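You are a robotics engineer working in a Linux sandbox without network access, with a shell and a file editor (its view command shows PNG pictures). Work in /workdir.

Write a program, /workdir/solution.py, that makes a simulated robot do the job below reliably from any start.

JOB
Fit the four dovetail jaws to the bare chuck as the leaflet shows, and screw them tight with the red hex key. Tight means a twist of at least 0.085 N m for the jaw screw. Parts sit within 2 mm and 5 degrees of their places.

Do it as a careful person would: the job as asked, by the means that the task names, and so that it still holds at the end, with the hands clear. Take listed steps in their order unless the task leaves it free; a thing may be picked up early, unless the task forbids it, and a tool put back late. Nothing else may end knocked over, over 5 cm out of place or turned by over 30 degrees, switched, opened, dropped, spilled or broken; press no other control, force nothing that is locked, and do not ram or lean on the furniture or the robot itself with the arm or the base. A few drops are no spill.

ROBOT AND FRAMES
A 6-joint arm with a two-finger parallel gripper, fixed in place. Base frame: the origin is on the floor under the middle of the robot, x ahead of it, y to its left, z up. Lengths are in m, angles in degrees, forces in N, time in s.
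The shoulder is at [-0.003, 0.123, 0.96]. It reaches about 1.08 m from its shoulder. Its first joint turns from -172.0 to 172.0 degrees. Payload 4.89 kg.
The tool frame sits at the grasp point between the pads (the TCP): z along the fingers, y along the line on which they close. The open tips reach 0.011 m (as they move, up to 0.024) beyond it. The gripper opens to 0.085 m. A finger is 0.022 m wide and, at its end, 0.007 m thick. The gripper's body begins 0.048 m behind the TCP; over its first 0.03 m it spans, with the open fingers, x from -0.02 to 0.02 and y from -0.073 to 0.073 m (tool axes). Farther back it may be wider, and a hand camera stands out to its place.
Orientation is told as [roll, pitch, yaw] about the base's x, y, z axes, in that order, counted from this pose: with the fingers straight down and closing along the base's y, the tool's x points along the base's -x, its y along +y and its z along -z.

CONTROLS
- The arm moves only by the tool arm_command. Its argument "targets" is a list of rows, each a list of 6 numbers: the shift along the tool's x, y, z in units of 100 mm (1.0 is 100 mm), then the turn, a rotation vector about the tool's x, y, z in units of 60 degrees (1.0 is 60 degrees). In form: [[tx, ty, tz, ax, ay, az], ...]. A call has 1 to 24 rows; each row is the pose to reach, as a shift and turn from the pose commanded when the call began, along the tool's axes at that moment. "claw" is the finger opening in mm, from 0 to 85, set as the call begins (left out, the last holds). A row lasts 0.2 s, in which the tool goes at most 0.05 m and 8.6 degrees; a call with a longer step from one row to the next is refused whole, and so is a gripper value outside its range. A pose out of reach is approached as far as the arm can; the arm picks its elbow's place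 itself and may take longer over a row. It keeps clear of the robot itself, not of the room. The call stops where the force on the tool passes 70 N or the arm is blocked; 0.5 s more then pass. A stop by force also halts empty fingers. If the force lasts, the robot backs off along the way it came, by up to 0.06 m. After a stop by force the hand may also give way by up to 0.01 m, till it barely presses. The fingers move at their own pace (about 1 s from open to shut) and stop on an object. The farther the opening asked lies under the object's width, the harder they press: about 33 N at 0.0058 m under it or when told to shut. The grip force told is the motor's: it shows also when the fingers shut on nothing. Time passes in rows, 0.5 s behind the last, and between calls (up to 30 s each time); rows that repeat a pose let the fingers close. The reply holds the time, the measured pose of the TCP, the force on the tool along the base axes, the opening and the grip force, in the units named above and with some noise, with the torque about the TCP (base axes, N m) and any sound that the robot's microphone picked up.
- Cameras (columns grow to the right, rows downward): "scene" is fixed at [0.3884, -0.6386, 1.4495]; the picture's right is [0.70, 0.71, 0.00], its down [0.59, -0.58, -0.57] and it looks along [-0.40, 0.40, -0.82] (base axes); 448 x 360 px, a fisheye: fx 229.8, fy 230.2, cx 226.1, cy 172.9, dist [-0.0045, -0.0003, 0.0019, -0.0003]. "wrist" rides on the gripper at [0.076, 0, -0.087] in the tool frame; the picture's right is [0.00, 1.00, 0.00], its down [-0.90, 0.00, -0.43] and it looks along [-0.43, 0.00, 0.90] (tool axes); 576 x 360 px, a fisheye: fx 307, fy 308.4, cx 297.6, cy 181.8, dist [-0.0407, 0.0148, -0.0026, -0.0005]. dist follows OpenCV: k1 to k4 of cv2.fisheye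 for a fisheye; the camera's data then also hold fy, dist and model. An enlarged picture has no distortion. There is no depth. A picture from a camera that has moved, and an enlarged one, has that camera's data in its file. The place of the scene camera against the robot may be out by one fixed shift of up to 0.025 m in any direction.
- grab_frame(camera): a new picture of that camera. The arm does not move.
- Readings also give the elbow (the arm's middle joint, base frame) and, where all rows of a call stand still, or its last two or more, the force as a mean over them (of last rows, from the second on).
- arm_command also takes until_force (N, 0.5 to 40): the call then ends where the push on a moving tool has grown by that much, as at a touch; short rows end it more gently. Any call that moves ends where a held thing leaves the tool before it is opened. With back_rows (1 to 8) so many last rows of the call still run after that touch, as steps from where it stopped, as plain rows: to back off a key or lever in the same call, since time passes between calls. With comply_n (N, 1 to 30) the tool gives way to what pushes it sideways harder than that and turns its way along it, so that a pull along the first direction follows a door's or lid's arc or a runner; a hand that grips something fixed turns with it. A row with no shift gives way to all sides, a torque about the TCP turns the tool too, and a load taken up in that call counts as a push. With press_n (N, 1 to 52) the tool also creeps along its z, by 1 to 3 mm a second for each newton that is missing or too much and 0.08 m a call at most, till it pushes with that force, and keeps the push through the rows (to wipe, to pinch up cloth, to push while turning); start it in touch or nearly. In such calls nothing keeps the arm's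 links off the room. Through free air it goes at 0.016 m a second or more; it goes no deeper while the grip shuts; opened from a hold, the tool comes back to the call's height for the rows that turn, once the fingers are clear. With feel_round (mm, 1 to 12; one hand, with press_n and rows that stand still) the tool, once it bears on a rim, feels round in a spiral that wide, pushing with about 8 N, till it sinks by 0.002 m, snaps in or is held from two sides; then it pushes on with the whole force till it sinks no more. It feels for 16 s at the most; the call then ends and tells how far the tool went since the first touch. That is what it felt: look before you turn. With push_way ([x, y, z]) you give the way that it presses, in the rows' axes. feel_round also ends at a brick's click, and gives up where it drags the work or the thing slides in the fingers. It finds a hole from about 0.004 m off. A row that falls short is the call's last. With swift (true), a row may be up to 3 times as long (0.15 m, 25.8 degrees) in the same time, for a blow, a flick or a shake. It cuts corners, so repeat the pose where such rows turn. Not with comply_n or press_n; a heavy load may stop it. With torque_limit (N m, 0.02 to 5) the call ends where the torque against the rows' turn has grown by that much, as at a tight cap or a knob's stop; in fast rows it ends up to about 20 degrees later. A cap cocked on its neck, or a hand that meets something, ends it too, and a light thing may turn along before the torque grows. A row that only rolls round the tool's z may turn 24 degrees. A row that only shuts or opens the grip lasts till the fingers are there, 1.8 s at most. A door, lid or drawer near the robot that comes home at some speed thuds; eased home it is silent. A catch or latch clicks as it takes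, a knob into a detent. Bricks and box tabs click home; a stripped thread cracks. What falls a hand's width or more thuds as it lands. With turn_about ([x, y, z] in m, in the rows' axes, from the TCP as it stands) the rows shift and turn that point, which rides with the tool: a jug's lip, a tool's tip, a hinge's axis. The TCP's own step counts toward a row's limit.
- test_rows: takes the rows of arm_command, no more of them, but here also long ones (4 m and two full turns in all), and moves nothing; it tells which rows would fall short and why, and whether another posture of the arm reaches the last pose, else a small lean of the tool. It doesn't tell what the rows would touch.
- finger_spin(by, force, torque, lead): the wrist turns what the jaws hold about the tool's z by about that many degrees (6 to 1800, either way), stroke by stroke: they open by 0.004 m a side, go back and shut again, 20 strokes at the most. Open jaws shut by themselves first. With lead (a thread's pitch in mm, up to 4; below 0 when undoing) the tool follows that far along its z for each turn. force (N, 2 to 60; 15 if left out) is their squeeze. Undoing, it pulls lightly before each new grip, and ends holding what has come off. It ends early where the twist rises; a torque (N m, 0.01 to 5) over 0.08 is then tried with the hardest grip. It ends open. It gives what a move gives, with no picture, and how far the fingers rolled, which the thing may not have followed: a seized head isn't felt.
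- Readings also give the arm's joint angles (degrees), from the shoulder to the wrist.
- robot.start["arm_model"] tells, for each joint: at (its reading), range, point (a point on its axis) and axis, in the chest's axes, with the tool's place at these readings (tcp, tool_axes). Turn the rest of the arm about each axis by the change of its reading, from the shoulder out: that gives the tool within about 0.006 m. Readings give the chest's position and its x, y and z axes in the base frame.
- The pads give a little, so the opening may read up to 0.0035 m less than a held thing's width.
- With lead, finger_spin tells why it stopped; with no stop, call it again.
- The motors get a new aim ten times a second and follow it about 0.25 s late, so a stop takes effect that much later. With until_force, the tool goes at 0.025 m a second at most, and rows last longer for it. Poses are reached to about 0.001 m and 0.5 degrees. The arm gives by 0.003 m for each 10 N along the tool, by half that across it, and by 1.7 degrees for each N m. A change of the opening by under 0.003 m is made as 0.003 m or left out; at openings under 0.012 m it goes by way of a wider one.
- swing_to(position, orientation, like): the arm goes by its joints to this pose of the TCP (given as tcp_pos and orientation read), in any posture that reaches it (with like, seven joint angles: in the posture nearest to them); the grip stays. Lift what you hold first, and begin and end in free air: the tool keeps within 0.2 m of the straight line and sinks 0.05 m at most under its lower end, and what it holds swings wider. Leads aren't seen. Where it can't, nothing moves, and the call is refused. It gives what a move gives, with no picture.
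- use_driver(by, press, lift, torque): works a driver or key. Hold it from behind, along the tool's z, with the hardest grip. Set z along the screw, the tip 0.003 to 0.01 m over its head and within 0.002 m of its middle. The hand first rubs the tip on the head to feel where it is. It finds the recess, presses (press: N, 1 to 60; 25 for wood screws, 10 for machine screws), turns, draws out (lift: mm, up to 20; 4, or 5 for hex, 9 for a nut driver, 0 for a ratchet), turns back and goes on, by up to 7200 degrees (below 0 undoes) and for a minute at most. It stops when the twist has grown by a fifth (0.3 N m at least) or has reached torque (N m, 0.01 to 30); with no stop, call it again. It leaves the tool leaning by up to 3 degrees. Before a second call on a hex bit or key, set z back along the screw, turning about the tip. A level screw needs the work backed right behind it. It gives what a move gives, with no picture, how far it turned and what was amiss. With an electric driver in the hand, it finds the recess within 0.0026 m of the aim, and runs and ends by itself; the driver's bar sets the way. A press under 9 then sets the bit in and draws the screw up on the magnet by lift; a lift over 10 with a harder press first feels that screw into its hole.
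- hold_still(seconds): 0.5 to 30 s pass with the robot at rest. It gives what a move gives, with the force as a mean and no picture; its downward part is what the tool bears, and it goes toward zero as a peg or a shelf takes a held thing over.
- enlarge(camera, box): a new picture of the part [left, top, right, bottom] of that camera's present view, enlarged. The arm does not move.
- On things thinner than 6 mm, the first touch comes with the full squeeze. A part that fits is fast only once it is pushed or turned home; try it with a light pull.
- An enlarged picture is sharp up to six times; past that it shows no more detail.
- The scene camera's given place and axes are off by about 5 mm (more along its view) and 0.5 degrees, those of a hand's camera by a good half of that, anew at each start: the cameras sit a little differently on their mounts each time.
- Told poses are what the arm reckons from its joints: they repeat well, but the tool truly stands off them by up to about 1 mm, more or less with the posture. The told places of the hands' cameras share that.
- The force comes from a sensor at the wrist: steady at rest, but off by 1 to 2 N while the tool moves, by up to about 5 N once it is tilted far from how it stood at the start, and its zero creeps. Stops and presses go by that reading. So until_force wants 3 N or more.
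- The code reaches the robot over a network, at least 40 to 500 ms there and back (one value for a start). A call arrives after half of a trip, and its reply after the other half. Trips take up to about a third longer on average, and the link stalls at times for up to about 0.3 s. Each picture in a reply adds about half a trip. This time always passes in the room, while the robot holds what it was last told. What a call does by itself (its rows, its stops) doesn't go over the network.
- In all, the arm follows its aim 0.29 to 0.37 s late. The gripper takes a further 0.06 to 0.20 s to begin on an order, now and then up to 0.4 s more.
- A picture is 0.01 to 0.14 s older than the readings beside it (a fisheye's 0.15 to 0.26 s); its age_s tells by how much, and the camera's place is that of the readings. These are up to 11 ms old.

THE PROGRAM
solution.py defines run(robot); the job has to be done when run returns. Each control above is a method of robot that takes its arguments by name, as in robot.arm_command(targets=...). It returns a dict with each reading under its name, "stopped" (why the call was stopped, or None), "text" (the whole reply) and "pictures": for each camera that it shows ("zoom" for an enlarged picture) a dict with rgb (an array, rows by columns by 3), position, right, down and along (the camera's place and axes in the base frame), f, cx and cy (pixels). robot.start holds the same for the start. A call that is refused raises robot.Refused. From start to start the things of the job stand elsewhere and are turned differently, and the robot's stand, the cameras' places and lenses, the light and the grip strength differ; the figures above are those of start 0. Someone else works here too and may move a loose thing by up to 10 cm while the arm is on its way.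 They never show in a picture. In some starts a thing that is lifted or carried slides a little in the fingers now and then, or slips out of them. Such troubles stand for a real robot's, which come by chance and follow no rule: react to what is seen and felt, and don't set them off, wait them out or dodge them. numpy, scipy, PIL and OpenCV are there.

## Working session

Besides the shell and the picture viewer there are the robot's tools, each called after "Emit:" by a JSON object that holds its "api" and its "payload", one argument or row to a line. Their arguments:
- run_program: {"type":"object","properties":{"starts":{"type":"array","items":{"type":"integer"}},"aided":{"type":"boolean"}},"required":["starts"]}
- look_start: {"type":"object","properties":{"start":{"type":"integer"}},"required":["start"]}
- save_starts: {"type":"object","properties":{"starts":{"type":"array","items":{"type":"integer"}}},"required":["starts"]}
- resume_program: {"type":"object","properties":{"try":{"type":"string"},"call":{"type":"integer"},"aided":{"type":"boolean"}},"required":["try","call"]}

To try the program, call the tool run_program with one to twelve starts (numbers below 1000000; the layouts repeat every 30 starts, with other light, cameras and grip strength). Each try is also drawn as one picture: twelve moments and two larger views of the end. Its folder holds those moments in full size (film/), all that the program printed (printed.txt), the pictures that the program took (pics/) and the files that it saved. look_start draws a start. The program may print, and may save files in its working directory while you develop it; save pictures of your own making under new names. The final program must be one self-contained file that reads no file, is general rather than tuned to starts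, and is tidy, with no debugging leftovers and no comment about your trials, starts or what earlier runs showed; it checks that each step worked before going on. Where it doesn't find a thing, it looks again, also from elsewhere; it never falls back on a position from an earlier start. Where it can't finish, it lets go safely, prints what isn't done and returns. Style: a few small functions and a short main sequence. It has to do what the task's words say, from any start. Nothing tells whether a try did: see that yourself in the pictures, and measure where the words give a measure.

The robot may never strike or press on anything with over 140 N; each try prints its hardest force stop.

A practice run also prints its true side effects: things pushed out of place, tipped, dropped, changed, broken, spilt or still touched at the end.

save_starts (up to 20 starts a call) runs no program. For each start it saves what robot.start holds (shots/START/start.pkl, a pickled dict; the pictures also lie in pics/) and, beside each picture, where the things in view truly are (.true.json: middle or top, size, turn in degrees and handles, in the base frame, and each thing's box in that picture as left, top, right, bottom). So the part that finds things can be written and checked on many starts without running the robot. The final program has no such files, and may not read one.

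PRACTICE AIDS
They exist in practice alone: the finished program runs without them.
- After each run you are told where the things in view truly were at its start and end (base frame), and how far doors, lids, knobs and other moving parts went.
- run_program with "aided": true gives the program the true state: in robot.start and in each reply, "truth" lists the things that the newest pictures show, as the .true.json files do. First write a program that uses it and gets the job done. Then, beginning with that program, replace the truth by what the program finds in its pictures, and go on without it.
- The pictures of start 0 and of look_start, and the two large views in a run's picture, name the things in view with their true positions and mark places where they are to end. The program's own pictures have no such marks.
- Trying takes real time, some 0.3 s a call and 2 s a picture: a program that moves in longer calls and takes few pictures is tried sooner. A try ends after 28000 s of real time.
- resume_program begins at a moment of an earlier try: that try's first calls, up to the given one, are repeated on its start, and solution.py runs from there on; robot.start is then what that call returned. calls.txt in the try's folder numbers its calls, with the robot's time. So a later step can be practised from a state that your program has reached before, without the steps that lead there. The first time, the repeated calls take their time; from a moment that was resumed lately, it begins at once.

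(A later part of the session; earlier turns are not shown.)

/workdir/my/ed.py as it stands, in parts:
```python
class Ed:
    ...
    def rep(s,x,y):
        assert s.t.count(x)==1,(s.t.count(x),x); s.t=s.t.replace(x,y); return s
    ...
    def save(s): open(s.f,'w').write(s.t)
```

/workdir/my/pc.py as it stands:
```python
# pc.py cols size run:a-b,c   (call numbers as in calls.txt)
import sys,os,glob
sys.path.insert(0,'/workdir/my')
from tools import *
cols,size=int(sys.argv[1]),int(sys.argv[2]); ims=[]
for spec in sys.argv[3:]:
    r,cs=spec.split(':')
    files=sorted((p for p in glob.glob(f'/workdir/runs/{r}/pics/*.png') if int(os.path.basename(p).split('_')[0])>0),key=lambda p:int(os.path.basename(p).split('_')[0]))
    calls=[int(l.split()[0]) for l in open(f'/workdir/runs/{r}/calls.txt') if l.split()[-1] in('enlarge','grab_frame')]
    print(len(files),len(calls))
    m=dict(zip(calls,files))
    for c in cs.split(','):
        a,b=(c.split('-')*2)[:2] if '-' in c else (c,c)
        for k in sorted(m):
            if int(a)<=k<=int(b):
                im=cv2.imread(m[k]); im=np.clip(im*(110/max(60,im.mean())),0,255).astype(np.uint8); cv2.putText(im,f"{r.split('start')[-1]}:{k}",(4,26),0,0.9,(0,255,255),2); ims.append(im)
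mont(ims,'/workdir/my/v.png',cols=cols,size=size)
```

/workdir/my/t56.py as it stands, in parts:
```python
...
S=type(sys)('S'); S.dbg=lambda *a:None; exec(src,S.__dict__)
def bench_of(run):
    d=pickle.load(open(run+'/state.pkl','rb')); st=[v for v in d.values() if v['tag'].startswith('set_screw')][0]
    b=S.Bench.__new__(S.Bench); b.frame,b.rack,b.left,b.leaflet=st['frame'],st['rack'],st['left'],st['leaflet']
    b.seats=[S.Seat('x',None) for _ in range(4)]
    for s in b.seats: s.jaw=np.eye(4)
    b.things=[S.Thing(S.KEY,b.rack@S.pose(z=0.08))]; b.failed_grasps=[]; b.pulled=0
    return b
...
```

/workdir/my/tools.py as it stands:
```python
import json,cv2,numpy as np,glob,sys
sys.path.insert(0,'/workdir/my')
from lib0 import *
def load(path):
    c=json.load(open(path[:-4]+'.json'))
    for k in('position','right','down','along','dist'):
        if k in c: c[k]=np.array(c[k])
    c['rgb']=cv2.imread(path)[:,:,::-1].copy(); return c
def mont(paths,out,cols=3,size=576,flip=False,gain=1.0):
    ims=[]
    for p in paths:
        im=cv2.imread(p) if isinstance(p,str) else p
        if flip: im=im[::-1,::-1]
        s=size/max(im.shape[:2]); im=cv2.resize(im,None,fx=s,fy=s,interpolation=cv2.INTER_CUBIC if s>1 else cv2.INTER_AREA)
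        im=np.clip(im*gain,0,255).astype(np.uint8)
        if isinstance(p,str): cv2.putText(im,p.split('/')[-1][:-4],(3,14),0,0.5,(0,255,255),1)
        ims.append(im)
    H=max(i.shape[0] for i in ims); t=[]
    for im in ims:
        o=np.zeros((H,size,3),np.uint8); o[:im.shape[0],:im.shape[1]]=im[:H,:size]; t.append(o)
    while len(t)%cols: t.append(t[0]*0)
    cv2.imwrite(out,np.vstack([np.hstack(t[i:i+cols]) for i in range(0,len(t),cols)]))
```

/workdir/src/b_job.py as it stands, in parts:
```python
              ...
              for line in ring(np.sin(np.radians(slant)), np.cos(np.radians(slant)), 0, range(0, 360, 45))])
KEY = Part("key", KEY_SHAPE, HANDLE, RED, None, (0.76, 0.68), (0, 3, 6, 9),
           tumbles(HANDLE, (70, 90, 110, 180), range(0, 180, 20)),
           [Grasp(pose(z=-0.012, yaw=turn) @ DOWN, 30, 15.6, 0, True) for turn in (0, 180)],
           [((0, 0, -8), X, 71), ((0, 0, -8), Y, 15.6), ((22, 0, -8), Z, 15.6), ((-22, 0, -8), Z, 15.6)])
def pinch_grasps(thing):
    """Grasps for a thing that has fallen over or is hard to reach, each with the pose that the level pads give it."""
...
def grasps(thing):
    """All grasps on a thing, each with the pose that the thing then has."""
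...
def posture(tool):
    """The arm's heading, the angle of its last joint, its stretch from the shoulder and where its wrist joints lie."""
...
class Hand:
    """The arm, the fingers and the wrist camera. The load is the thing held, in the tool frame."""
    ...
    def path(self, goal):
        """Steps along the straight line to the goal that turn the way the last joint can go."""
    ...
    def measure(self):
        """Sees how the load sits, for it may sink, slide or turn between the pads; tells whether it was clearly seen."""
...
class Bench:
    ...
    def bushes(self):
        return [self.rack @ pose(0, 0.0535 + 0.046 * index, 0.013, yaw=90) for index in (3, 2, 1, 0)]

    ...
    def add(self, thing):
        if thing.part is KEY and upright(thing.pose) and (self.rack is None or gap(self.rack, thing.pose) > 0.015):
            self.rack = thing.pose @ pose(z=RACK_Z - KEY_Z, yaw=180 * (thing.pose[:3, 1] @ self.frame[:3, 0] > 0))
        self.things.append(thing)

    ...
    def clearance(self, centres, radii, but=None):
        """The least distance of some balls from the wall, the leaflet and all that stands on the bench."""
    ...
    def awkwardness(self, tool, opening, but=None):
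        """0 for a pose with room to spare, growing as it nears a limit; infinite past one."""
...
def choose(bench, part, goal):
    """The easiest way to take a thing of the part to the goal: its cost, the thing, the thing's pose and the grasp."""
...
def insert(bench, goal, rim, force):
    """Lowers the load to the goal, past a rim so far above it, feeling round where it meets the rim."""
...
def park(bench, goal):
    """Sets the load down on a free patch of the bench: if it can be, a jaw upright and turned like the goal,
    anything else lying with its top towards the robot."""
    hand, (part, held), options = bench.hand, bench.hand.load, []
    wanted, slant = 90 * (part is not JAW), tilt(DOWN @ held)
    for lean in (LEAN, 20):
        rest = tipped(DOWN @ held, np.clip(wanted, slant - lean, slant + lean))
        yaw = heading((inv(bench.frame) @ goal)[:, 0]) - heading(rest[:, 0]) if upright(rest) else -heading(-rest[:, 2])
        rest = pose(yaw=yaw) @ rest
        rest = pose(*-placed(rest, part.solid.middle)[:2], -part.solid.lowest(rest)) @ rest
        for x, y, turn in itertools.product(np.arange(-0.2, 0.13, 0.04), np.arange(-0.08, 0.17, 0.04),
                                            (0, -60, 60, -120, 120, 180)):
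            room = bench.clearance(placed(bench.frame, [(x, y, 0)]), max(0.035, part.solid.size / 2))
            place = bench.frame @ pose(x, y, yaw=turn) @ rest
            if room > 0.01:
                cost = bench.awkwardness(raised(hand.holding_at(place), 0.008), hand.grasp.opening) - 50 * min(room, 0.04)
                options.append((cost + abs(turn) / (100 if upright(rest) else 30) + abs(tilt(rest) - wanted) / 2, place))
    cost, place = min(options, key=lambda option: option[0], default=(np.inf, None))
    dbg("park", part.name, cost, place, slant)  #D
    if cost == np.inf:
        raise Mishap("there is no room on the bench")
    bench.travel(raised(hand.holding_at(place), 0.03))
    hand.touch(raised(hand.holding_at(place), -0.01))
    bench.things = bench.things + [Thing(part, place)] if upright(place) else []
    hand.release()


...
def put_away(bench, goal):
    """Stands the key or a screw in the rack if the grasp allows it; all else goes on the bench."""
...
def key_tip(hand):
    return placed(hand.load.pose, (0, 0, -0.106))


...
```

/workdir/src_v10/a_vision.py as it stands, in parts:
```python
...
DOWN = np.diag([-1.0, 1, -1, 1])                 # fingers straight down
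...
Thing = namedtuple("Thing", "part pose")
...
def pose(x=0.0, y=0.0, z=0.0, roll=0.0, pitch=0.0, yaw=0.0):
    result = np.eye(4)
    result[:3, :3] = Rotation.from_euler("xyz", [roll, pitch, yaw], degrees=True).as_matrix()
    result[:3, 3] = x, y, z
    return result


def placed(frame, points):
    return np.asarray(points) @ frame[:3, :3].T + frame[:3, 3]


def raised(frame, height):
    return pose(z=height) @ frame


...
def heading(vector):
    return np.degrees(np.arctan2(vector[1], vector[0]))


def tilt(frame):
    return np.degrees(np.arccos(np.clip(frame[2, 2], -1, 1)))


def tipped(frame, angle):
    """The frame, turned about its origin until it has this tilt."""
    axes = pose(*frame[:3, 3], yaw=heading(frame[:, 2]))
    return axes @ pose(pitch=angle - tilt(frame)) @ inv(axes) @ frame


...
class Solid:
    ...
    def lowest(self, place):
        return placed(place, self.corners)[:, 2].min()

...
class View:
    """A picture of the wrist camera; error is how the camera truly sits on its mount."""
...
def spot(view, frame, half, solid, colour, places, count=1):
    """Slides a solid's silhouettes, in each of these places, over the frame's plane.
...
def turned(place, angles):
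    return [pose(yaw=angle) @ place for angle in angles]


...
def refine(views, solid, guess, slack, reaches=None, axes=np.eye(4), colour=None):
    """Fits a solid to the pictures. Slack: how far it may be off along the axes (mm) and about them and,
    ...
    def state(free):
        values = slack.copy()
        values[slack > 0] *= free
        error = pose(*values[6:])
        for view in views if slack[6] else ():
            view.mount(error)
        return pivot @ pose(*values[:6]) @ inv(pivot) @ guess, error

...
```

```bash
cd /workdir; cat my/t57.py | head -60; python3 -c "
import json
for f in ('scene','wrist'):
    for t in json.load(open(f'shots/121/pics/000_{f}.true.json'))[:30] if isinstance(json.load(open(f'shots/121/pics/000_{f}.true.json')),list) else [json.load(open(f'shots/121/pics/000_{f}.true.json'))]: print(str(t)[:1500])
"; cat src/z_debug.py; cat my/mkresume.py
```

```text
import sys; sys.path.insert(0,'/workdir/my')
import t56
from t56 import *
def aside(d,along=0):
    def v(b,place):
        r,k=b.rack,b.things
        b.rack=S.pose(*(b.frame[:3,:3]@[-along,-d,0]))@r; b.things=[S.Thing(S.KEY,b.rack@S.pose(z=0.08))]
        ok=can(b,S.SCREW,place); b.rack,b.things=r,k; return ok
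    return v
t56.VARIANTS[:]=[lambda b,p:can(b,S.SCREW,p),aside(0.02),aside(0.04)]
if __name__=='__main__':
    t=time.time()
    with Pool() as p: R=np.array(sum(p.map(t56.job,sorted(glob.glob('runs/034*'))),[]),float)
    print(R[:,2:].mean(0),time.time()-t)
    print(np.round(R[R[:,-1]==0][:,:2]*1000).astype(int).tolist())
    for r in sorted(glob.glob('runs/03[458]*')):
        try:
            b=bench_of(r); q=S.inv(b.frame)@b.rack; print(r[-7:],np.round(S.placed(q,[(0,-0.022,0),(0,0.222,0)])[:,:2]*1000).astype(int).tolist(),end='; ')
        except Exception as e: pass
{'time_s': 0.0, 'things': [{'name': 'dovetail jaw', 'centre': [0.715, 0.231, 0.753], 'size': [0.035, 0.064, 0.027], 'yaw': 86.0, 'tilt': 0, 'foot_top_z': [0.74, 0.767], 'box': [74, 359, 96, 376]}, {'name': 'dovetail jaw', 'centre': [0.511, 0.319, 0.753], 'size': [0.035, 0.064, 0.027], 'yaw': -45.0, 'tilt': 0, 'foot_top_z': [0.74, 0.767], 'box': [28, 357, 51, 381]}, {'name': 'dovetail jaw', 'centre': [0.538, 0.214, 0.753], 'size': [0.035, 0.064, 0.027], 'yaw': -28.0, 'tilt': 0, 'foot_top_z': [0.74, 0.767], 'box': [40, 369, 64, 392]}, {'name': 'dovetail jaw', 'centre': [0.814, 0.185, 0.753], 'size': [0.035, 0.064, 0.027], 'yaw': 30.0, 'tilt': 0, 'foot_top_z': [0.74, 0.767], 'box': [104, 362, 119, 372]}, {'name': 'jaw screw', 'centre': [0.652, -0.063, 0.774], 'size': [0.01, 0.01, 0.018], 'yaw': -174.0, 'tilt': 0, 'foot_top_z': [0.765, 0.783], 'box': [107, 407, 113, 412]}, {'name': 'jaw screw', 'centre': [0.697, -0.058, 0.774], 'size': [0.01, 0.01, 0.018], 'yaw': -174.0, 'tilt': 0, 'foot_top_z': [0.765, 0.783], 'box': [117, 402, 123, 406]}]}
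{'time_s': 0.0, 'things': [{'name': 'dovetail jaw', 'centre': [0.715, 0.231, 0.753], 'size': [0.035, 0.064, 0.027], 'yaw': 86.0, 'tilt': 0, 'foot_top_z': [0.74, 0.767], 'box': [290, 312, 309, 336]}, {'name': 'dovetail jaw', 'centre': [0.511, 0.319, 0.753], 'size': [0.035, 0.064, 0.027], 'yaw': -45.0, 'tilt': 0, 'foot_top_z': [0.74, 0.767], 'box': [340, 226, 373, 254]}, {'name': 'dovetail jaw', 'centre': [0.538, 0.214, 0.753], 'size': [0.035, 0.064, 0.027], 'yaw': -28.0, 'tilt': 0, 'foot_top_z': [0.74, 0.767], 'box': [268, 241, 304, 266]}, {'name': 'dovetail jaw', 'centre': [0.814, 0.185, 0.753], 'size': [0.035, 0.064, 0.027], 'yaw': 30.0, 'tilt': 0, 'foot_top_z': [0.74, 0.767], 'box': [269, 343, 292, 351]}, {'name': 'jaw screw', 'centre': [0.652, -0.063, 0.774], 'size': [0.01, 0.01, 0.018], 'yaw': -174.0, 'tilt': 0, 'foot_top_z': [0.765, 0.783]}, {'name': 'jaw screw', 'centre': [0.697, -0.058, 0.774], 'size': [0.01, 0.01, 0.018], 'yaw': -174.0, 'tilt': 0, 'foot_top_z': [0.765, 0.783]}]}


# ================= development only
_LOG = open("log.txt", "w")
_T = [0.0, 0]
_CAP = [1300]


def _fmt(a):
    if isinstance(a, np.ndarray) and a.shape == (4, 4):
        return "<" + " ".join(f"{v:.1f}" for v in np.r_[a[:3, 3] * 1000, Rotation.from_matrix(a[:3, :3]).as_euler("xyz", degrees=True)]) + ">"
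    if isinstance(a, (float, np.floating)):
        return f"{a:.3f}"
    if isinstance(a, (tuple, list, np.ndarray)):
        return "(" + " ".join(_fmt(v) for v in a) + ")"
    return str(a)


def dbg(*a):
    _LOG.write(f"## {_T[1]} t{_T[0]:.0f} " + " ".join(_fmt(v) for v in a) + "\n"); _LOG.flush()


class _Spy:
    def __init__(s, r):
        s._r = r; s.start = r.start; s.Refused = r.Refused

    def __getattr__(s, name):
        def call(**kw):
            if _T[1] > _CAP[0]: raise RuntimeError("development call cap")
            rep = getattr(s._r, name)(**kw); _T[1] += 1
            k = {a: b for a, b in kw.items() if a != "targets"}
            if "targets" in kw: k["n"] = len(kw["targets"])
            line = f"{_T[1]} {name[:3]} {k}"
            if "tcp_pos" in rep:
                _T[0] = rep["time"]
                line += f" t{rep['time']:.1f} p{rep['tcp_pos']} o{rep['orientation']} F{rep['wrist_force']} T{rep['wrist_torque']} w{rep['grip_width']} g{rep['grasp_force']} j6 {rep['joint angles'][-1]}"
                extra = [l for l in rep["text"].split("\n") if not l.startswith(("time", "tcp_pos", "orientation", "wrist_", "grip_w", "grasp_f", "joint", "elbow", "chest", "truth"))]
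                if extra: line += " !! " + " | ".join(extra)
            elif rep.get("truth"):
                line += " " + "; ".join(f"{t['name'].split()[-1]} {t['centre']} y{t['yaw']} t{t['tilt']} z{t['foot_top_z']}" for t in rep["truth"]
                                        if "centre" in t and t["name"] in ("dovetail jaw", "jaw screw", "red hex key", "screw rack"))
            _LOG.write(line + "\n"); _LOG.flush()
            return rep
        return call


_STATES = {}


def save_state(bench, tag):
    import pickle
    dbg("STATE", tag)
    _STATES[_T[1]] = dict(tag=tag, error=bench.hand.camera_error, frame=bench.frame, rack=bench.rack, pulled=bench.pulled, left=bench.left, leaflet=bench.leaflet, vacated=list(bench.vacated),
                          seats=[(s.jaw, s.screwed, s.tight) for s in bench.seats])
    pickle.dump(_STATES, open("state.pkl", "wb"))


_run = run


def run(robot):
    import traceback
    try:
        _run(_Spy(robot))
    except Exception:
        dbg(traceback.format_exc()); print(traceback.format_exc()[-600:])
import sys,pickle,numpy as np
# mkresume.py RUN CALL [dropkey] -> my/resume.py
d=pickle.load(open(f'/workdir/runs/{sys.argv[1]}/state.pkl','rb')); s=d[max(k for k in d if k<=int(sys.argv[2]))]
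def f(v):
    if isinstance(v,np.ndarray): return f"np.array({v.tolist()})"
    if isinstance(v,(list,tuple)): return "["+",".join(f(x) for x in v)+"]"
    return repr(float(v)) if isinstance(v,(np.floating,float)) else repr(v.item() if isinstance(v,np.bool_) else v)
src=open('/workdir/my/drop.py').read()+"\nSTATE={"+",".join(f"{k!r}:{f(v)}" for k,v in s.items())+"}\n"+"""

def restore(robot):
    robot.start = robot.hold_still(seconds=0.5)
    hand = Hand(robot); hand.camera_error = STATE["error"]; hand.first = hand.look()
    overview, limits = Bench.overview, Bench.measure_limits
    Bench.overview = Bench.measure_limits = lambda *a: None
    bench = Bench(hand, raised(STATE["frame"], SLIDE_Z - BENCH_Z))
    Bench.overview, Bench.measure_limits = overview, limits
    bench.rack, bench.pulled, bench.left, bench.leaflet = STATE["rack"], STATE["pulled"] * np.ones(3), STATE["left"], STATE["leaflet"]
    bench.vacated = STATE.get("vacated", [])
    for seat, s in zip(bench.seats, STATE["seats"]): seat.jaw, seat.screwed, seat.tight = s
    return bench

def step(bench, seat, check, action, drop=None):
    _DROP["left"] = drop
    try:
        persist(bench, seat, check, action); dbg("STEP OK", action.__name__, drop); return True
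    except Defeat as d:
        dbg("DEFEAT", action.__name__, d); empty_hand(bench)

def drop_key(bench, far):
    def act(bench, _):
        fetch(bench, KEY, bench.rack)
        _DROP["left"] = far; _DROP["key"] = True
        bench.travel(pose(*placed(bench.frame, (-0.09, 0.11, 0.235)), yaw=heading(bench.frame[:, 0])) @ DOWN)
        bench.hand.touch(bench.hand.pose)
    _DROP.pop("key", None)
    step(bench, None, lambda *a: "key" in _DROP, act)
    return step(bench, None, key_is_back, put_key_back)

def _run(robot):
    bench = restore(robot)
"""+"".join("    "+l+"\n" for l in sys.argv[3].split(";;"))
open('/workdir/my/resume.py','w').write(src)
```

```bash
cd /workdir; cat my/t56.py; cat my/drop.py; ls runs | grep -E 'start(1|31|61|91)$'; ls runs/*/state.pkl | sed 's/.*start//;s/\/.*//' | sort -n | uniq | tr '\n' ' '
```

```text
import sys,re,glob,pickle,numpy as np,time
from multiprocessing import Pool
src=open('/workdir/src/a_vision.py').read()+open('/workdir/src/b_job.py').read()
S=type(sys)('S'); S.dbg=lambda *a:None; exec(src,S.__dict__)
def bench_of(run):
    d=pickle.load(open(run+'/state.pkl','rb')); st=[v for v in d.values() if v['tag'].startswith('set_screw')][0]
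    b=S.Bench.__new__(S.Bench); b.frame,b.rack,b.left,b.leaflet=st['frame'],st['rack'],st['left'],st['leaflet']
    b.seats=[S.Seat('x',None) for _ in range(4)]
    for s in b.seats: s.jaw=np.eye(4)
    b.things=[S.Thing(S.KEY,b.rack@S.pose(z=0.08))]; b.failed_grasps=[]; b.pulled=0
    return b
def samples(b,n,seed):
    rng=np.random.default_rng(seed); out=[]
    while len(out)<n:
        x,y=rng.normal(-0.035,0.055),rng.normal(-0.09,0.045)
        p=S.placed(b.frame,(x,y,0)); rx,ry,_=S.placed(S.inv(b.rack),p)
        if np.hypot(x,y)<0.052 or (abs(rx)<0.037 and abs(ry-0.1)<0.127) or y<-0.2: continue
        on=abs(x)<0.055 and abs(y)<0.075
        if not on and abs(x)<0.062 and abs(y)<0.082: continue
        place=S.pose(*p,yaw=rng.uniform(0,360))@S.pose(pitch=78)@S.pose(yaw=rng.uniform(0,360))@S.pose(z=0.009)
        out.append((x,y,S.raised(place,S.BENCH_Z+0.008*on-S.SCREW_SHAPE.lowest(place))))
    return out
def can(b,part,place):
    t=S.Thing(part,place)
    return any(b.awkwardness(pl@g.pose,g.opening,t)<np.inf for pl,g in S.grasps(t))
def job(run):
    b=bench_of(run); out=[]
    for x,y,place in samples(b,14,hash(run[-2:])%1 + int(run[-2:])):
        r=[]
        for v in VARIANTS:
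            r.append(bool(r and r[-1]) or v(b,place))
        out.append((x,y,*r))
    return out
def oblique():
    extra=[((0,0,-8),np.cos(np.radians(a))*S.Z+np.sin(np.radians(a))*np.array(l),w) for a,w in((30,19),(60,15)) for l in S.ring(1,0,0,range(0,360,45))]
    return S.SCREW._replace(pinches=extra)
OB=oblique()
def v_nokey(b,place):
    k=b.things; b.things=[]; r=can(b,S.SCREW,place) or can(b,OB,place); b.things=k; return r
VARIANTS=[lambda b,p:can(b,S.SCREW,p)]
if __name__=='__main__':
    t=time.time()
    with Pool() as p: R=np.array(sum(p.map(job,sorted(glob.glob('runs/034*'))),[]),float)
    print(R[:,2:].mean(0),time.time()-t)
    print(np.round(R[R[:,-1]==0][:,:2]*1000).astype(int).tolist())


# ---- practice drop test: lets go of a carried thing somewhere on its way
_DROP = dict(left=None)
_send = Hand.send


def _dropping_send(self, steps, **options):
    if self.load and _DROP["left"] is not None:
        length = norm(steps[-1][:3, 3])
        if length > _DROP["left"] or "until_force" in options:
            k = 0 if "until_force" in options else sum(norm(s[:3, 3]) < _DROP["left"] for s in steps)
            if k: _send(self, steps[:k])
            rest = [inv(steps[k - 1]) @ s for s in steps[k:k + 3]] if k else [np.eye(4)] if "until_force" in options else steps[:3]
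            thing, self.load, _DROP["left"] = Thing(self.load.part, self.pose @ self.load.pose), None, None
            _send(self, rest, claw=min(85, self.grasp.opening + 15))
            dbg("DROP", thing.part.name, thing.pose)
            raise Mishap("the thing slipped out of the fingers")
        _DROP["left"] -= length
    return _send(self, steps, **options)


Hand.send = _dropping_send
002_start1
009_start1
010_start1
011_start1
014_start1
021_start31
025_start61
038_start91
043_start91
0 3 4 5 6 7 8 9 10 11 12 13 14 15 16 17 18 19 24 31 32 35 36 37 50 51 52 53 54 55 56 57 58 59 60 61 62 63 64 65 66 67 68 69 70 71 72 73 74 75 76 77 78 79 80 81 83 85 86 87 88 89 90 91 92 93 94 95 97 103 
```

```bash
cd /workdir; cat > my/t60.py <<'E'
import sys; sys.path.insert(0,'/workdir/my')
from t56 import *
import os
def benches():
    out={}
    for f in sorted(glob.glob('runs/*/state.pkl')):
        run=os.path.dirname(f); n=int(run.split('start')[-1])%30
        try:
            b=bench_of(run)
            if b.rack is not None and not np.isscalar(b.leaflet): out[n]=run
        except Exception as e: pass
    return out
def homes(b,held,opening):
    res=[]
    for yaw in range(0,360,15):
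        home=b.rack@S.pose(z=S.KEY_Z-S.RACK_Z,yaw=yaw)
        res.append(b.awkwardness(S.raised(home@S.inv(held),0.008),opening))
    return np.array(res)
def job2(item):
    n,run=item; b=bench_of(run); b.things=[]
    place=b.frame@S.pose(-0.16,0.08,0.008)@S.pose(pitch=-90)@S.pose(yaw=90)
    rows=[]
    seen=set()
    for pl,g in S.pinch_grasps(S.Thing(S.KEY,place)):
        held=S.inv(g.pose); t=round(S.tilt(S.DOWN@held))
        if t<58 and abs(g.pose[0,3])<0.03:
            key=(t,g.width,round(g.pose[0,1]))
            if key in seen: continue
            seen.add(key)
            h=homes(b,held,g.opening); rows.append(f"{key}:"+''.join('.' if c==np.inf else 'o' for c in h))
    return n,np.round(b.rack[:2,3],3),rows
if __name__=='__main__':
    B=benches(); print(sorted(B))
    with Pool() as p:
        for n,r,rows in p.map(job2,sorted(B.items())): print(n,r,*rows)
E
python3 my/t60.py
```

```text
[0, 1, 2, 3, 4, 5, 6, 7, 8, 9, 10, 11, 12, 13, 14, 15, 16, 17, 18, 19, 20, 21, 22, 23, 24, 25, 26, 27, 28, 29]
0 [0.817 0.012] (50, 71, -1):.....o...ooooooooooo.... (40, 71, -1):.....oooooooooooooooo... (40, 71, 1):.....oooooo...ooooooo... (50, 71, 1):.....oooooo...oooooo....
1 [ 0.796 -0.047] (50, 71, -1):....oooo..ooooooooo..... (40, 71, -1):...ooooooooooooooooo.... (40, 71, 1):....oooooo..oooooooo.... (50, 71, 1):....oooooo...oooooo.....
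2 [ 0.796 -0.11 ] (50, 71, -1):.....oo.oooooooooooo.... (40, 71, -1):....oooooooooooooooo.... (40, 71, 1):....oooooo...ooooooo.... (50, 71, 1):.....ooooo...ooooooo....
3 [ 0.988 -0.033] (50, 71, -1):......ooooooooooo....... (40, 71, -1):.......oooooooooo....... (40, 71, 1):.......ooo...oooo....... (50, 71, 1):......oooo...oooo.......
4 [ 0.786 -0.05 ] (50, 71, -1):........ooooooooooo..... (40, 71, -1):...ooooooooooooooooo.... (40, 71, 1):...ooooooo..oooooooo.... (50, 71, 1):....oooooo..ooooooo.....
5 [0.9   0.018] (50, 71, -1):.......oooooooooooo..... (40, 71, -1):......ooooooooooooo..... (40, 71, 1):......ooooo...ooooo..... (50, 71, 1):.......oooo...ooooo.....
6 [0.82  0.046] (50, 71, -1):......o..ooooooooooo.... (40, 71, -1):.....oooooooooooooooo... (40, 71, 1):.....oooooo...ooooooo... (50, 71, 1):......ooooo...oooooo....
7 [0.635 0.592] (50, 71, -1):........ooooooooooo..... (40, 71, -1):.....oooooooooooooo..... (40, 71, 1):.....ooooo...oooooo..... (50, 71, 1):......oooo...oooooo.....
8 [ 0.862 -0.055] (50, 71, -1):......ooooooooooooo..... (40, 71, -1):.....oooooooooooooo..... (40, 71, 1):.....ooooo...oooooo..... (50, 71, 1):......oooo...oooooo.....
9 [0.816 0.072] (50, 71, -1):....oo....ooooooooo..... (40, 71, -1):....ooooooooooooooo..... (40, 71, 1):....oooooo..ooooooo..... (50, 71, 1):....ooooo...ooooooo.....
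10 [ 0.914 -0.077] (50, 71, -1):....ooo...ooooooo....... (40, 71, -1):....ooooooooooooo....... (40, 71, 1):....ooooo..oooooo....... (50, 71, 1):....oooo...ooooo........
11 [ 0.91  -0.119] (50, 71, -1):......oooooooooooo...... (40, 71, -1):......oooooooooooo...... (40, 71, 1):......oooo...ooooo...... (50, 71, 1):......oooo...ooooo......
12 [ 0.741 -0.067] (50, 71, -1):....ooooooooooooooooo... (40, 71, -1):...ooooooooooooooooooo.. (40, 71, 1):...ooooooo...ooooooooo.. (50, 71, 1):....oooooo...oooooooo...
13 [0.859 0.054] (50, 71, -1):.....ooo..oooooooo...... (40, 71, -1):.....oooooooooooooo..... (40, 71, 1):.....ooooo..ooooooo..... (50, 71, 1):.....ooooo...ooooo......
14 [0.668 0.003] (50, 71, -1):.oooo...oooooooooooo.... (40, 71, -1):.oooooooooooooooooooo... (40, 71, 1):ooooooooo...oooooooooooo (50, 71, 1):.oooooooo...oooooooooo..
15 [ 0.746 -0.107] (50, 71, -1):....oooooooooooooooo.... (40, 71, -1):...oooooooooooooooooo... (40, 71, 1):...ooooooo..ooooooooo... (50, 71, 1):....oooooo..oooooooo....
16 [0.651 0.447] (50, 71, -1):.....oo..ooooooooooo.... (40, 71, -1):....oooooooooooooooo.... (40, 71, 1):....oooooo...ooooooo.... (50, 71, 1):.....ooooo...ooooooo....
17 [ 0.92  -0.037] (50, 71, -1):.......oooooooooooo..... (40, 71, -1):......ooooooooooooo..... (40, 71, 1):......ooooo..oooooo..... (50, 71, 1):.......oooo...ooooo.....
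18 [0.749 0.058] (50, 71, -1):....ooo..oooooooooooo... (40, 71, -1):...ooooooooooooooooooo.. (40, 71, 1):...oooooooo..ooooooooo.. (50, 71, 1):....oooooo...oooooooo...
19 [ 0.753 -0.084] (50, 71, -1):....oooo..ooooooooooo... (40, 71, -1):....oooooooooooooooooo.. (40, 71, 1):....ooooooo..ooooooooo.. (50, 71, 1):.....oooooo...ooooooo...
20 [0.747 0.078] (50, 71, -1):....ooo...ooooooooooo... (40, 71, -1):...ooooooooooooooooooo.. (40, 71, 1):....ooooooo...oooooooo.. (50, 71, 1):.....oooooo...ooooooo...
21 [ 0.742 -0.1  ] (50, 71, -1):....oooooooooooooooo.... (40, 71, -1):....ooooooooooooooooo... (40, 71, 1):....oooooo..ooooooooo... (50, 71, 1):.....ooooo..oooooooo....
22 [ 0.968 -0.078] (50, 71, -1):.......ooooooooooo...... (40, 71, -1):.......ooooooooooo...... (40, 71, 1):.......ooo...ooooo...... (50, 71, 1):.......ooo...ooooo......
23 [ 0.787 -0.079] (50, 71, -1):....oooo.oooooooooo..... (40, 71, -1):...ooooooooooooooooo.... (40, 71, 1):...ooooooo..oooooooo.... (50, 71, 1):....oooooo..ooooooo.....
24 [ 0.633 -0.117] (50, 71, -1):.ooooooooooooooooooo.... (40, 71, -1):.oooooooooooooooooooo... (40, 71, 1):oooooooooo..oooooooooooo (50, 71, 1):..oooooooo..oooooooooooo
25 [ 0.826 -0.082] (50, 71, -1):....oo..ooooooooooo..... (40, 71, -1):....ooooooooooooooo..... (40, 71, 1):....oooooo..ooooooo..... (50, 71, 1):....ooooo...ooooooo.....
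26 [ 0.755 -0.063] (50, 71, -1):....ooooooooooooooooo... (40, 71, -1):...ooooooooooooooooooo.. (40, 71, 1):....ooooooo..ooooooooo.. (50, 71, 1):.....oooooo...ooooooo...
27 [ 0.848 -0.074] (50, 71, -1):.....o...oooooooooo..... (40, 71, -1):.....ooooooooooooooo.... (40, 71, 1):.....ooooo...oooooo..... (50, 71, 1):.....ooooo...oooooo.....
28 [0.788 0.051] (50, 71, -1):.....o....oooooooooo.... (40, 71, -1):....ooooooooooooooooo... (40, 71, 1):....ooooooo..oooooooo... (50, 71, 1):.....oooooo..ooooooo....
29 [ 0.698 -0.108] (50, 71, -1):...oooo..oooooooooooo... (40, 71, -1):..oooooooooooooooooooo.. (40, 71, 1):..ooooooooo..ooooooooooo (50, 71, 1):...oooooooo..ooooooooo..
```

```bash
cd /workdir; python3 my/pc.py 4 380 044_start121:592,640,686,733,777,824,1057,1427; python3 - <<'E'
import json,glob,os,numpy as np
r='044_start121'
files=sorted((p for p in glob.glob(f'/workdir/runs/{r}/pics/*.json') if int(os.path.basename(p).split('_')[0])>0),key=lambda p:int(os.path.basename(p).split('_')[0]))
calls=[int(l.split()[0]) for l in open(f'/workdir/runs/{r}/calls.txt') if l.split()[-1] in('enlarge','grab_frame')]
m=dict(zip(calls,files))
for c in (1,592,640,686): print(c,json.load(open(m[c])))
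E
```

```text
442 442
1 {'position': [0.2331, 0.2331, 1.1161], 'right': [-0.0016, 1.0, 0.0036], 'down': [0.9015, -0.0001, 0.4329], 'along': [0.4329, 0.004, -0.9015], 'f': 307.0, 'cx': 297.6, 'cy': 181.8, 'fy': 308.4, 'dist': [-0.0407, 0.0148, -0.0026, -0.0005], 'model': 'fisheye', 'age_s': 0.244}
592 {'position': [0.7713, 0.0046, 0.886], 'right': [-0.0425, 0.9991, -0.0014], 'down': [0.8129, 0.0354, 0.5814], 'along': [0.581, 0.0236, -0.8136], 'f': 598.3, 'cx': 289.5, 'cy': 139.5, 'age_s': 0.236}
640 {'position': [0.3837, 0.1147, 0.8864], 'right': [-0.0035, 1.0, 0.0014], 'down': [0.8146, 0.0021, 0.5801], 'along': [0.5801, 0.0033, -0.8146], 'f': 609.8, 'cx': 289.4, 'cy': 133.7, 'age_s': 0.235}
686 {'position': [0.3857, 0.1148, 0.8852], 'right': [-0.0018, 1.0, -0.0005], 'down': [0.8161, 0.0018, 0.5779], 'along': [0.5779, 0.0006, -0.8161], 'f': 604.1, 'cx': 289.4, 'cy': 136.0, 'age_s': 0.234}
```

View /workdir/my/v.png

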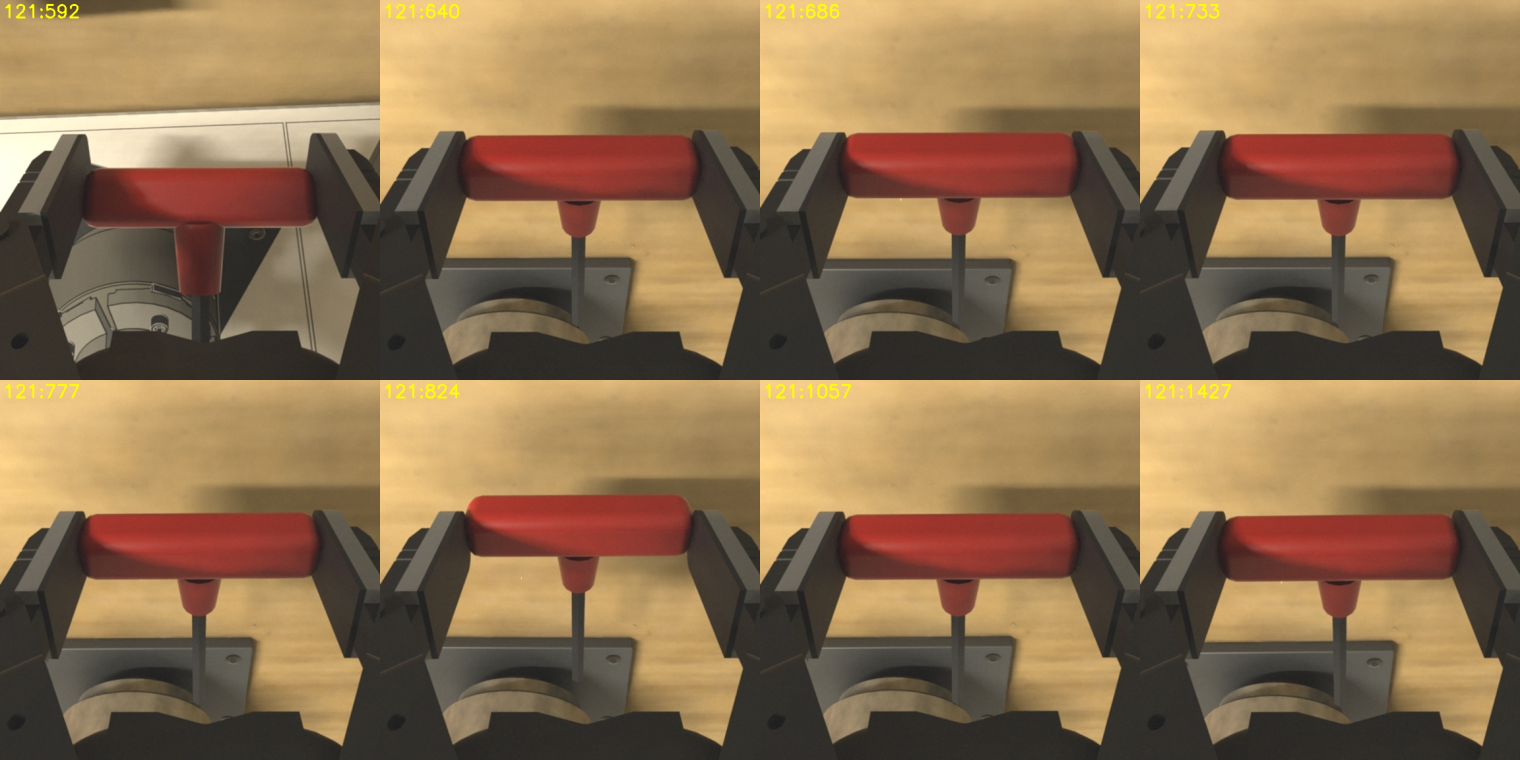

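```bash
cd /workdir; cat > my/t61.py <<'E'
import sys; sys.path.insert(0,'/workdir/my')
from t56 import *
import json,os,cv2
def pictures(r):
    files=sorted((p for p in glob.glob(f'/workdir/runs/{r}/pics/*.png') if int(os.path.basename(p).split('_')[0])>0),key=lambda p:int(os.path.basename(p).split('_')[0]))
    calls=[int(l.split()[0]) for l in open(f'/workdir/runs/{r}/calls.txt') if l.split()[-1] in('enlarge','grab_frame')]
    return dict(zip(calls,files))
def cam(p):
    T=np.eye(4); T[:3,:3]=np.transpose([p[k] for k in('right','down','along')]); T[:3,3]=p['position']; return T
def view_of(r,call,opening):
    st=pickle.load(open(f"/workdir/shots/{r.split('start')[-1]}/start.pkl",'rb'))
    mount=S.inv(S.pose(*st['tcp_pos'],*st['orientation'])@S.DOWN)@cam(st['pictures']['wrist'])
    f=pictures(r)[call]; p=json.load(open(f[:-3]+'json')); p['rgb']=cv2.imread(f)[...,::-1]
    tool=cam(p)@S.inv(mount); u,_,v=np.linalg.svd(tool[:3,:3]); tool[:3,:3]=u@v
    return S.View(p,tool,opening,np.eye(4))
if __name__=='__main__':
    S.dbg=lambda *a:print(*[np.round(x[:3,3]*1000,1) if isinstance(x,np.ndarray) else x for x in a])
    for sags in ((0,3,6,9),(0,3,6,9,13,17,21,25)):
      for call in (464,475,480,504,507,512,520,542):
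        v=view_of('044_start121',call,15.6); h=S.Hand.__new__(S.Hand); h.pose=v.tool; h.grasp=S.KEY.grasps[0]
        h.load=S.Thing(S.KEY._replace(sags=sags),S.inv(h.grasp.pose)); h.look_at=lambda t:v
        old=S.KEY; S.KEY=h.load.part; t=time.time(); ok=h.measure(); print(call,ok,np.round(S.key_tip(h)*1000,1),round(time.time()-t,2)); S.KEY=old
    b=bench_of('runs/043_start91'); b.things=[]
    place=S.pose(0.478,0.114,0.748)@S.pose(pitch=-87)@S.pose(yaw=90)@S.pose(z=0.008)
    t=time.time(); R=[(b.awkwardness(pl@g.pose,g.opening),g.cost,S.tilt(g.pose@S.DOWN),S.posture(pl@g.pose).stretch) for pl,g in S.grasps(S.Thing(S.KEY,place))]
    print(len(R),time.time()-t); R=np.array(R)
    for s in np.unique(R[:,2].round()): q=R[R[:,2].round()==s]; print(s,q[:,0].min(),q[:,1].min(),q[:,3].min(),q[:,3].max())
E
python3 my/t61.py
```

```text
measure key [np.float64(0.28), np.float64(0.78)] [ 2.6  2.  13.6]
464 True [  0.6   0.7 107.6] 2.35
measure key [np.float64(0.21), np.float64(0.84)] [3.3 2.1 8.6]
475 True [ -4.9   0.4 102.2] 0.74
measure key [np.float64(0.36), np.float64(0.78)] [ 2.4  2.1 15.5]
480 True [  1.1   0.6 109.5] 2.43
measure key [np.float64(0.46), np.float64(0.46)] [0. 0. 0.]
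504 False [ 0.  0. 94.] 2.17
measure key [np.float64(0.39), np.float64(0.39)] [0. 0. 0.]
507 False [ 0.  0. 94.] 2.12
measure key [np.float64(0.24), np.float64(0.47)] [0. 0. 0.]
512 False [ 0.  0. 94.] 2.2
measure key [np.float64(0.27), np.float64(0.48)] [0. 0. 0.]
520 False [ 0.  0. 94.] 2.29
measure key [np.float64(0.33), np.float64(0.5)] [0. 0. 0.]
542 False [ 0.  0. 94.] 2.28
measure key [np.float64(0.28), np.float64(0.83)] [ 2.5  2.  13.7]
464 True [  0.6   0.2 107.6] 3.42
measure key [np.float64(0.21), np.float64(0.84)] [3.3 2.1 8.6]
475 True [ -4.9   0.4 102.2] 1.14
measure key [np.float64(0.36), np.float64(0.81)] [ 2.4  2.1 15.4]
480 True [  1.1   0.6 109.4] 3.47
measure key [np.float64(0.46), np.float64(0.77)] [ 2.1  2.3 29.6]
504 True [  5.2   1.  123.6] 4.45
measure key [np.float64(0.39), np.float64(0.52)] [0. 0. 0.]
507 False [ 0.  0. 94.] 4.2
measure key [np.float64(0.24), np.float64(0.82)] [-0.   2.1 29.2]
512 True [ -8.2   0.6 122.8] 2.61
measure key [np.float64(0.27), np.float64(0.61)] [ 4.4  0.9 21.4]
520 True [  8.    0.2 115.3] 4.57
measure key [np.float64(0.33), np.float64(0.61)] [ 4.3  0.9 21. ]
542 True [  7.1   0.2 114.9] 4.65Traceback (most recent call last):
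  File "/workdir/my/t61.py", line 23, in <module>
    b=bench_of('runs/043_start91'); b.things=[]
  File "/workdir/my/t56.py", line 6, in bench_of
    d=pickle.load(open(run+'/state.pkl','rb')); st=[v for v in d.values() if v['tag'].startswith('set_screw')][0]
                  ~~~~^^^^^^^^^^^^^^^^^^^^^^^
FileNotFoundError: [Errno 2] No such file or directory: 'runs/043_start91/state.pkl'
```

```bash
cd /workdir; head -24 runs/044_start121/calls.txt | tr '\n' ';'; cat > my/t62.py <<'E'
import sys; sys.path.insert(0,'/workdir/my')
from t61 import *
r='044_start121'
P=sorted(pictures(r)); print(P[:12])
views=[view_of(r,c,85) for c in P[3:8]]
sc,g=S.spot(views[0],S.pose(*views[2].tool[:2,3],S.SLIDE_Z),0.03,S.SLIDES,S.DARK,S.turned(S.pose(),range(0,90,2)))[0]
chuck,share,err=S.refine(views,S.SLIDES,g,(5,5,0,0,0,3,3,3,4,0.4,0.4,0.4),(9,6,4,2.5,1.5,1,0.8)); print(sc,share,chuck[:3,3],err[:3,3])
S.dbg=lambda *a:print(*[np.round(x[:3,3]*1000,1) if isinstance(x,np.ndarray) else np.round(x,2) if isinstance(x,list) else x for x in a],end=' ')
for sags in ((0,3,6,9),range(0,31,3),range(0,33,4)):
  for call in (453,464,475,480,504,507,512,516,520,527,542):
    if call not in P: continue
    v=view_of(r,call,15.6); v.mount(err); h=S.Hand.__new__(S.Hand); h.pose=v.tool; h.grasp=S.KEY.grasps[0]
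    h.load=S.Thing(S.KEY._replace(sags=sags),S.inv(h.grasp.pose)); h.look_at=lambda t:v
    old=S.KEY; S.KEY=h.load.part; t=time.time(); ok=h.measure(); print(call,ok,np.round(S.key_tip(h)*1000,1),round(time.time()-t,2)); S.KEY=old
b=bench_of('runs/038_start91'); b.things=[]
place=S.pose(0.478,0.114,0.748)@S.pose(pitch=-87)@S.pose(yaw=90)@S.pose(z=0.008)
t=time.time(); R=[(b.awkwardness(pl@g.pose,g.opening),g.cost,S.tilt(g.pose@S.DOWN),S.posture(pl@g.pose).stretch) for pl,g in S.grasps(S.Thing(S.KEY,place))]
print(len(R),time.time()-t); R=np.array(R)
for s in np.unique(R[:,2].round()): q=R[R[:,2].round()==s]; print(s,q[:,0].min(),q[:,1].min(),q[:,3].min(),q[:,3].max())
E
python3 my/t62.py
```

```text
1 0.1 s grab_frame;2 2.4 s arm_command;3 2.5 s grab_frame;4 3.4 s enlarge;5 6.3 s arm_command;6 6.5 s enlarge;7 8.4 s arm_command;8 8.6 s enlarge;9 10.2 s arm_command;10 10.4 s enlarge;11 13.8 s arm_command;12 14.0 s enlarge;13 19.1 s arm_command;14 20.6 s arm_command;15 20.8 s enlarge;16 22.3 s arm_command;17 25.7 s arm_command;18 25.9 s grab_frame;19 29.3 s arm_command;20 29.5 s enlarge;21 33.0 s arm_command;22 34.7 s arm_command;23 34.8 s grab_frame;24 35.6 s enlarge;[1, 3, 4, 6, 8, 10, 12, 15, 18, 20, 23, 24]
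0.5506004 0.7397998460354118 [0.68033259 0.07511338 0.818     ] [-0.00102833 -0.00124645 -0.00361346]
measure key [0.47 0.8 ] [ 2.1 -0.1  9.2] 453 True [4.000e+00 1.000e-01 1.032e+02] 0.49
measure key [0.48 0.79] [ 2.1 -0.1  8.9] 464 True [4.100e+00 1.000e-01 1.029e+02] 1.85
measure key [0.42 0.76] [ 2.1 -0.1  8.7] 475 True [  4.6   0.3 102.7] 2.25
measure key [0.46 0.73] [ 2.1 -0.  10.7] 480 True [5.000e+00 1.000e-01 1.046e+02] 2.3
measure key [0.31 0.58] [0. 0. 0.] 504 False [ 0.  0. 94.] 2.13
measure key [0.37 0.38] [0. 0. 0.] 507 False [ 0.  0. 94.] 2.13
measure key [0.32 0.4 ] [0. 0. 0.] 512 False [ 0.  0. 94.] 2.17
measure key [0.25 0.42] [0. 0. 0.] 516 False [ 0.  0. 94.] 2.06
measure key [0.33 0.39] [0. 0. 0.] 520 False [ 0.  0. 94.] 2.05
measure key [0.33 0.39] [0. 0. 0.] 527 False [ 0.  0. 94.] 2.05
measure key [0.28 0.4 ] [0. 0. 0.] 542 False [ 0.  0. 94.] 2.09
measure key [0.47 0.8 ] [ 2.1 -0.1  9.2] 453 True [4.000e+00 1.000e-01 1.032e+02] 0.88
measure key [0.48 0.88] [ 2.1 -0.1  9. ] 464 True [ 4.100e+00 -1.000e-01  1.029e+02] 4.62
measure key [0.42 0.79] [ 2.2 -0.1  8.7] 475 True [  4.6   0.3 102.7] 5.78
measure key [0.46 0.76] [ 2.  -0.1 10.6] 480 True [  4.8   0.  104.6] 3.32
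measure key [0.31 0.77] [ 0.8 -0.1 26.5] 504 True [  3.9   0.5 120.5] 1.42
measure key [0.37 0.67] [ 0.3 -0.2 29.4] 507 True [  0.3  -0.  123.4] 5.99
measure key [0.32 0.76] [-0.2 -0.3 25.5] 512 True [  1.1  -0.  119.5] 3.28
measure key [0.25 0.75] [-0.5 -0.3 26. ] 516 True [  0.7  -0.2 120. ] 3.35
measure key [0.33 0.66] [-0.1 -0.1 30.5] 520 True [4.500e+00 1.000e-01 1.243e+02] 3.32
measure key [0.33 0.75] [-0.1 -0.1 30.4] 527 True [  4.5   0.  124.3] 3.45
measure key [0.28 0.75] [-0.1 -0.1 29.9] 542 True [4.500e+00 1.000e-01 1.238e+02] 3.43
measure key [0.47 0.84] [ 2.1 -0.1  9.1] 453 True [4.100e+00 1.000e-01 1.031e+02] 3.93
measure key [0.48 0.86] [ 2.1 -0.1  9. ] 464 True [  4.1  -0.2 102.9] 3.78
measure key [0.42 0.79] [ 2.2 -0.1  8.7] 475 True [  4.6   0.3 102.7] 4.79
measure key [0.46 0.75] [ 2.1 -0.  10.7] 480 True [5.000e+00 1.000e-01 1.046e+02] 2.61
measure key [0.31 0.77] [ 0.5 -0.1 26.8] 504 True [  3.9   0.5 120.8] 1.18
measure key [0.37 0.69] [ 0.4 -0.2 29. ] 507 True [  0.4   0.  123. ] 4.81
measure key [0.32 0.7 ] [-0.  -0.1 30.6] 512 True [  4.3   0.  124.5] 2.83
measure key [0.25 0.71] [-0.1 -0.1 30.7] 516 True [  4.2  -0.2 124.6] 2.86
measure key [0.33 0.79] [-0.1 -0.1 30.6] 520 True [  4.5   0.  124.5] 2.86
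measure key [0.33 0.77] [-0.1 -0.1 30.6] 527 True [  4.5   0.  124.5] 2.85
measure key [0.28 0.76] [-0.1 -0.1 30.1] 542 True [  4.5   0.  124. ] 2.76
714 0.4812045097351074
37.0 inf 18.477777777777778 0.19270632812338007 0.19676795677945957
47.0 inf 18.477777777777778 0.1824018590638291 0.19351112718929164
57.0 inf 22.700000000000003 0.19289998128641592 0.20908278467965424
67.0 0.010120932135873683 23.144444444444446 0.22108211079778603 0.23948606396489558
77.0 0.009401050163147726 23.81111111111111 0.26064227555362296 0.2792154087860119
87.0 0.008552173219829397 24.7 0.30581767927702985 0.32436654511226254
90.0 0.15188418662910125 25.1567075946844 0.299664162061295 0.43552599006063825
97.0 0.007623821026426263 25.81111111111111 0.3534410612917113 0.3718148119994668
107.0 0.006703586308203354 27.144444444444446 0.40170302702054894 0.41936334223457306
117.0 0.005782412558297778 28.7 0.449168460281328 0.4657567603627882
127.0 0.004830949559470153 30.47777777777778 0.4948266046666153 0.5100869665130162
137.0 inf 32.477777777777774 0.5379186555282306 0.551658353205748
```

```bash
cd /workdir; cat > my/t63.py <<'E'
import sys; sys.path.insert(0,'/workdir/my')
from t60 import *
class H:
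    load=grasp=None
    def holding_at(s,g): return g@S.inv(s.load.pose)
    def touch(s,g,*a): s.pose=S.raised(g,0.01)
    def release(s): s.left=S.Thing(s.load.part,s.pose@s.load.pose); s.load=None
def settle(part,place,rng):
    if part is S.JAW: return place
    want=87 if part is S.KEY else 78
    c=S.placed(place,part.solid.middle); p=S.tipped(place,want); 
    if part is S.KEY:
        p=S.pose(*p[:3,3],yaw=S.heading(p[:,2]))@S.pose(pitch=87)@S.pose(yaw=90)
    p=S.pose(*(c-S.placed(p,part.solid.middle)))@p
    return S.raised(p,S.BENCH_Z-part.solid.lowest(p))
def job3(item):
    n,run=item; b=bench_of(run); b.hand=h=H(); b.travel=lambda *a,**k:None; b.find_hole=lambda:None
    b.vacated=[S.inv(b.rack)@x for x in b.bushes()[:2]]
    done=[]; S.insert=lambda *a:done.append(1); rng=np.random.default_rng(n); out=[]
    for part in (S.KEY,S.KEY,S.KEY,S.SCREW,S.SCREW):
        others=[S.Thing(S.KEY,b.rack@S.pose(z=0.08))] if part is S.SCREW else []
        b.things=others
        while True:
            place=b.frame@S.pose(rng.uniform(-0.2,0.15),rng.uniform(-0.1,0.17),0.01,yaw=rng.uniform(0,360))@S.pose(pitch=87)@S.pose(*-part.solid.middle)
            place=settle(part,place,rng)
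            if b.clearance(S.placed(place,part.solid.corners),0)>0.003: break
        done.clear(); r='X'
        for k in range(6):
            b.things=others+[S.Thing(part,place)]
            cost,thing,pl,g=S.choose(b,part,b.frame)
            if cost==np.inf: r=f'n{k}'; break
            b.things=list(others); h.grasp=g; h.load=S.Thing(part,S.inv(g.pose))
            try: S.put_away(b,b.frame)
            except S.Mishap as m: r=f'm{k}'; break
            if done: r=str(k); break
            place=settle(part,h.left.pose,rng)
        out.append(r)
    return n,out
if __name__=='__main__':
    B=benches(); t=time.time()
    with Pool() as p: print('; '.join(f"{n}: {' '.join(o)}" for n,o in p.map(job3,sorted(B.items()))),time.time()-t)
E
nproc; python3 my/t63.py
python3 - <<'E'
import sys; sys.path.insert(0,'/workdir/my')
from ed import Ed
e=Ed('b_job.py')
e.rep("(0.76, 0.68), (0, 3, 6, 9),","(0.76, 0.68), range(0, 31, 3),")
e.rep('''    anything else lying with its top towards the robot."""''','''    anything else lying with its top towards the robot, and where it can then be taken in its best grasp."""''')
e.rep('''        rest = pose(*-placed(rest, part.solid.middle)[:2], -part.solid.lowest(rest)) @ rest
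''','''        rest = pose(*-placed(rest, part.solid.middle)[:2], -part.solid.lowest(rest)) @ rest
        best = min((grasp for _, grasp in grasps(Thing(part, rest))), key=lambda grasp: grasp.cost)
''')
e.rep('''                options.append((cost + abs(turn)''','''                cost += min(20, *(bench.awkwardness(raised(place @ best.pose @ pose(yaw=half), 0.015), best.opening)
                                  for half in (0, 180)))
                options.append((cost + abs(turn)''')
e.save()
E
python3 my/t63.py
```

```text
2
0: 0 1 0 1 0; 1: X 1 X 1 0; 2: 0 0 1 1 0; 3: 0 0 1 1 0; 4: 1 1 0 1 0; 5: 0 1 1 1 0; 6: 0 0 0 1 1; 7: 3 1 0 0 0; 8: 3 1 0 0 0; 9: 1 1 0 1 1; 10: 1 1 1 1 1; 11: 0 0 0 1 1; 12: 1 0 0 0 0; 13: 0 0 0 1 1; 14: X 1 1 2 1; 15: X X X 0 0; 16: 1 0 0 0 0; 17: 0 0 0 0 0; 18: 0 0 1 0 0; 19: 2 X X 0 0; 20: 0 1 1 1 0; 21: X X 0 0 2; 22: 3 1 0 0 2; 23: X 0 X 0 1; 24: 0 X X 3 0; 25: 1 1 1 0 0; 26: X 1 1 1 0; 27: 1 0 1 1 1; 28: 1 0 0 0 1; 29: X 0 1 0 0 200.83338522911072
0: 0 1 0 1 0; 1: 1 1 1 1 0; 2: 0 0 1 1 0; 3: 0 0 1 1 0; 4: 1 1 0 1 0; 5: 0 1 1 1 0; 6: 0 0 0 1 1; 7: 1 1 0 0 0; 8: 1 1 0 0 0; 9: 1 1 0 1 1; 10: 1 1 1 1 1; 11: 0 0 0 1 1; 12: 1 0 0 0 0; 13: 0 0 0 1 1; 14: 1 1 1 1 1; 15: 1 1 1 0 0; 16: 1 0 0 0 0; 17: 0 0 0 0 0; 18: 0 0 1 0 0; 19: 1 1 1 0 0; 20: 0 1 1 1 0; 21: 1 1 0 0 1; 22: 1 1 0 0 1; 23: 1 0 1 0 1; 24: 0 1 1 1 0; 25: 1 1 1 0 0; 26: 1 1 1 1 0; 27: 1 0 1 1 1; 28: 1 0 0 0 1; 29: 1 0 1 0 0 208.3458616733551
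```

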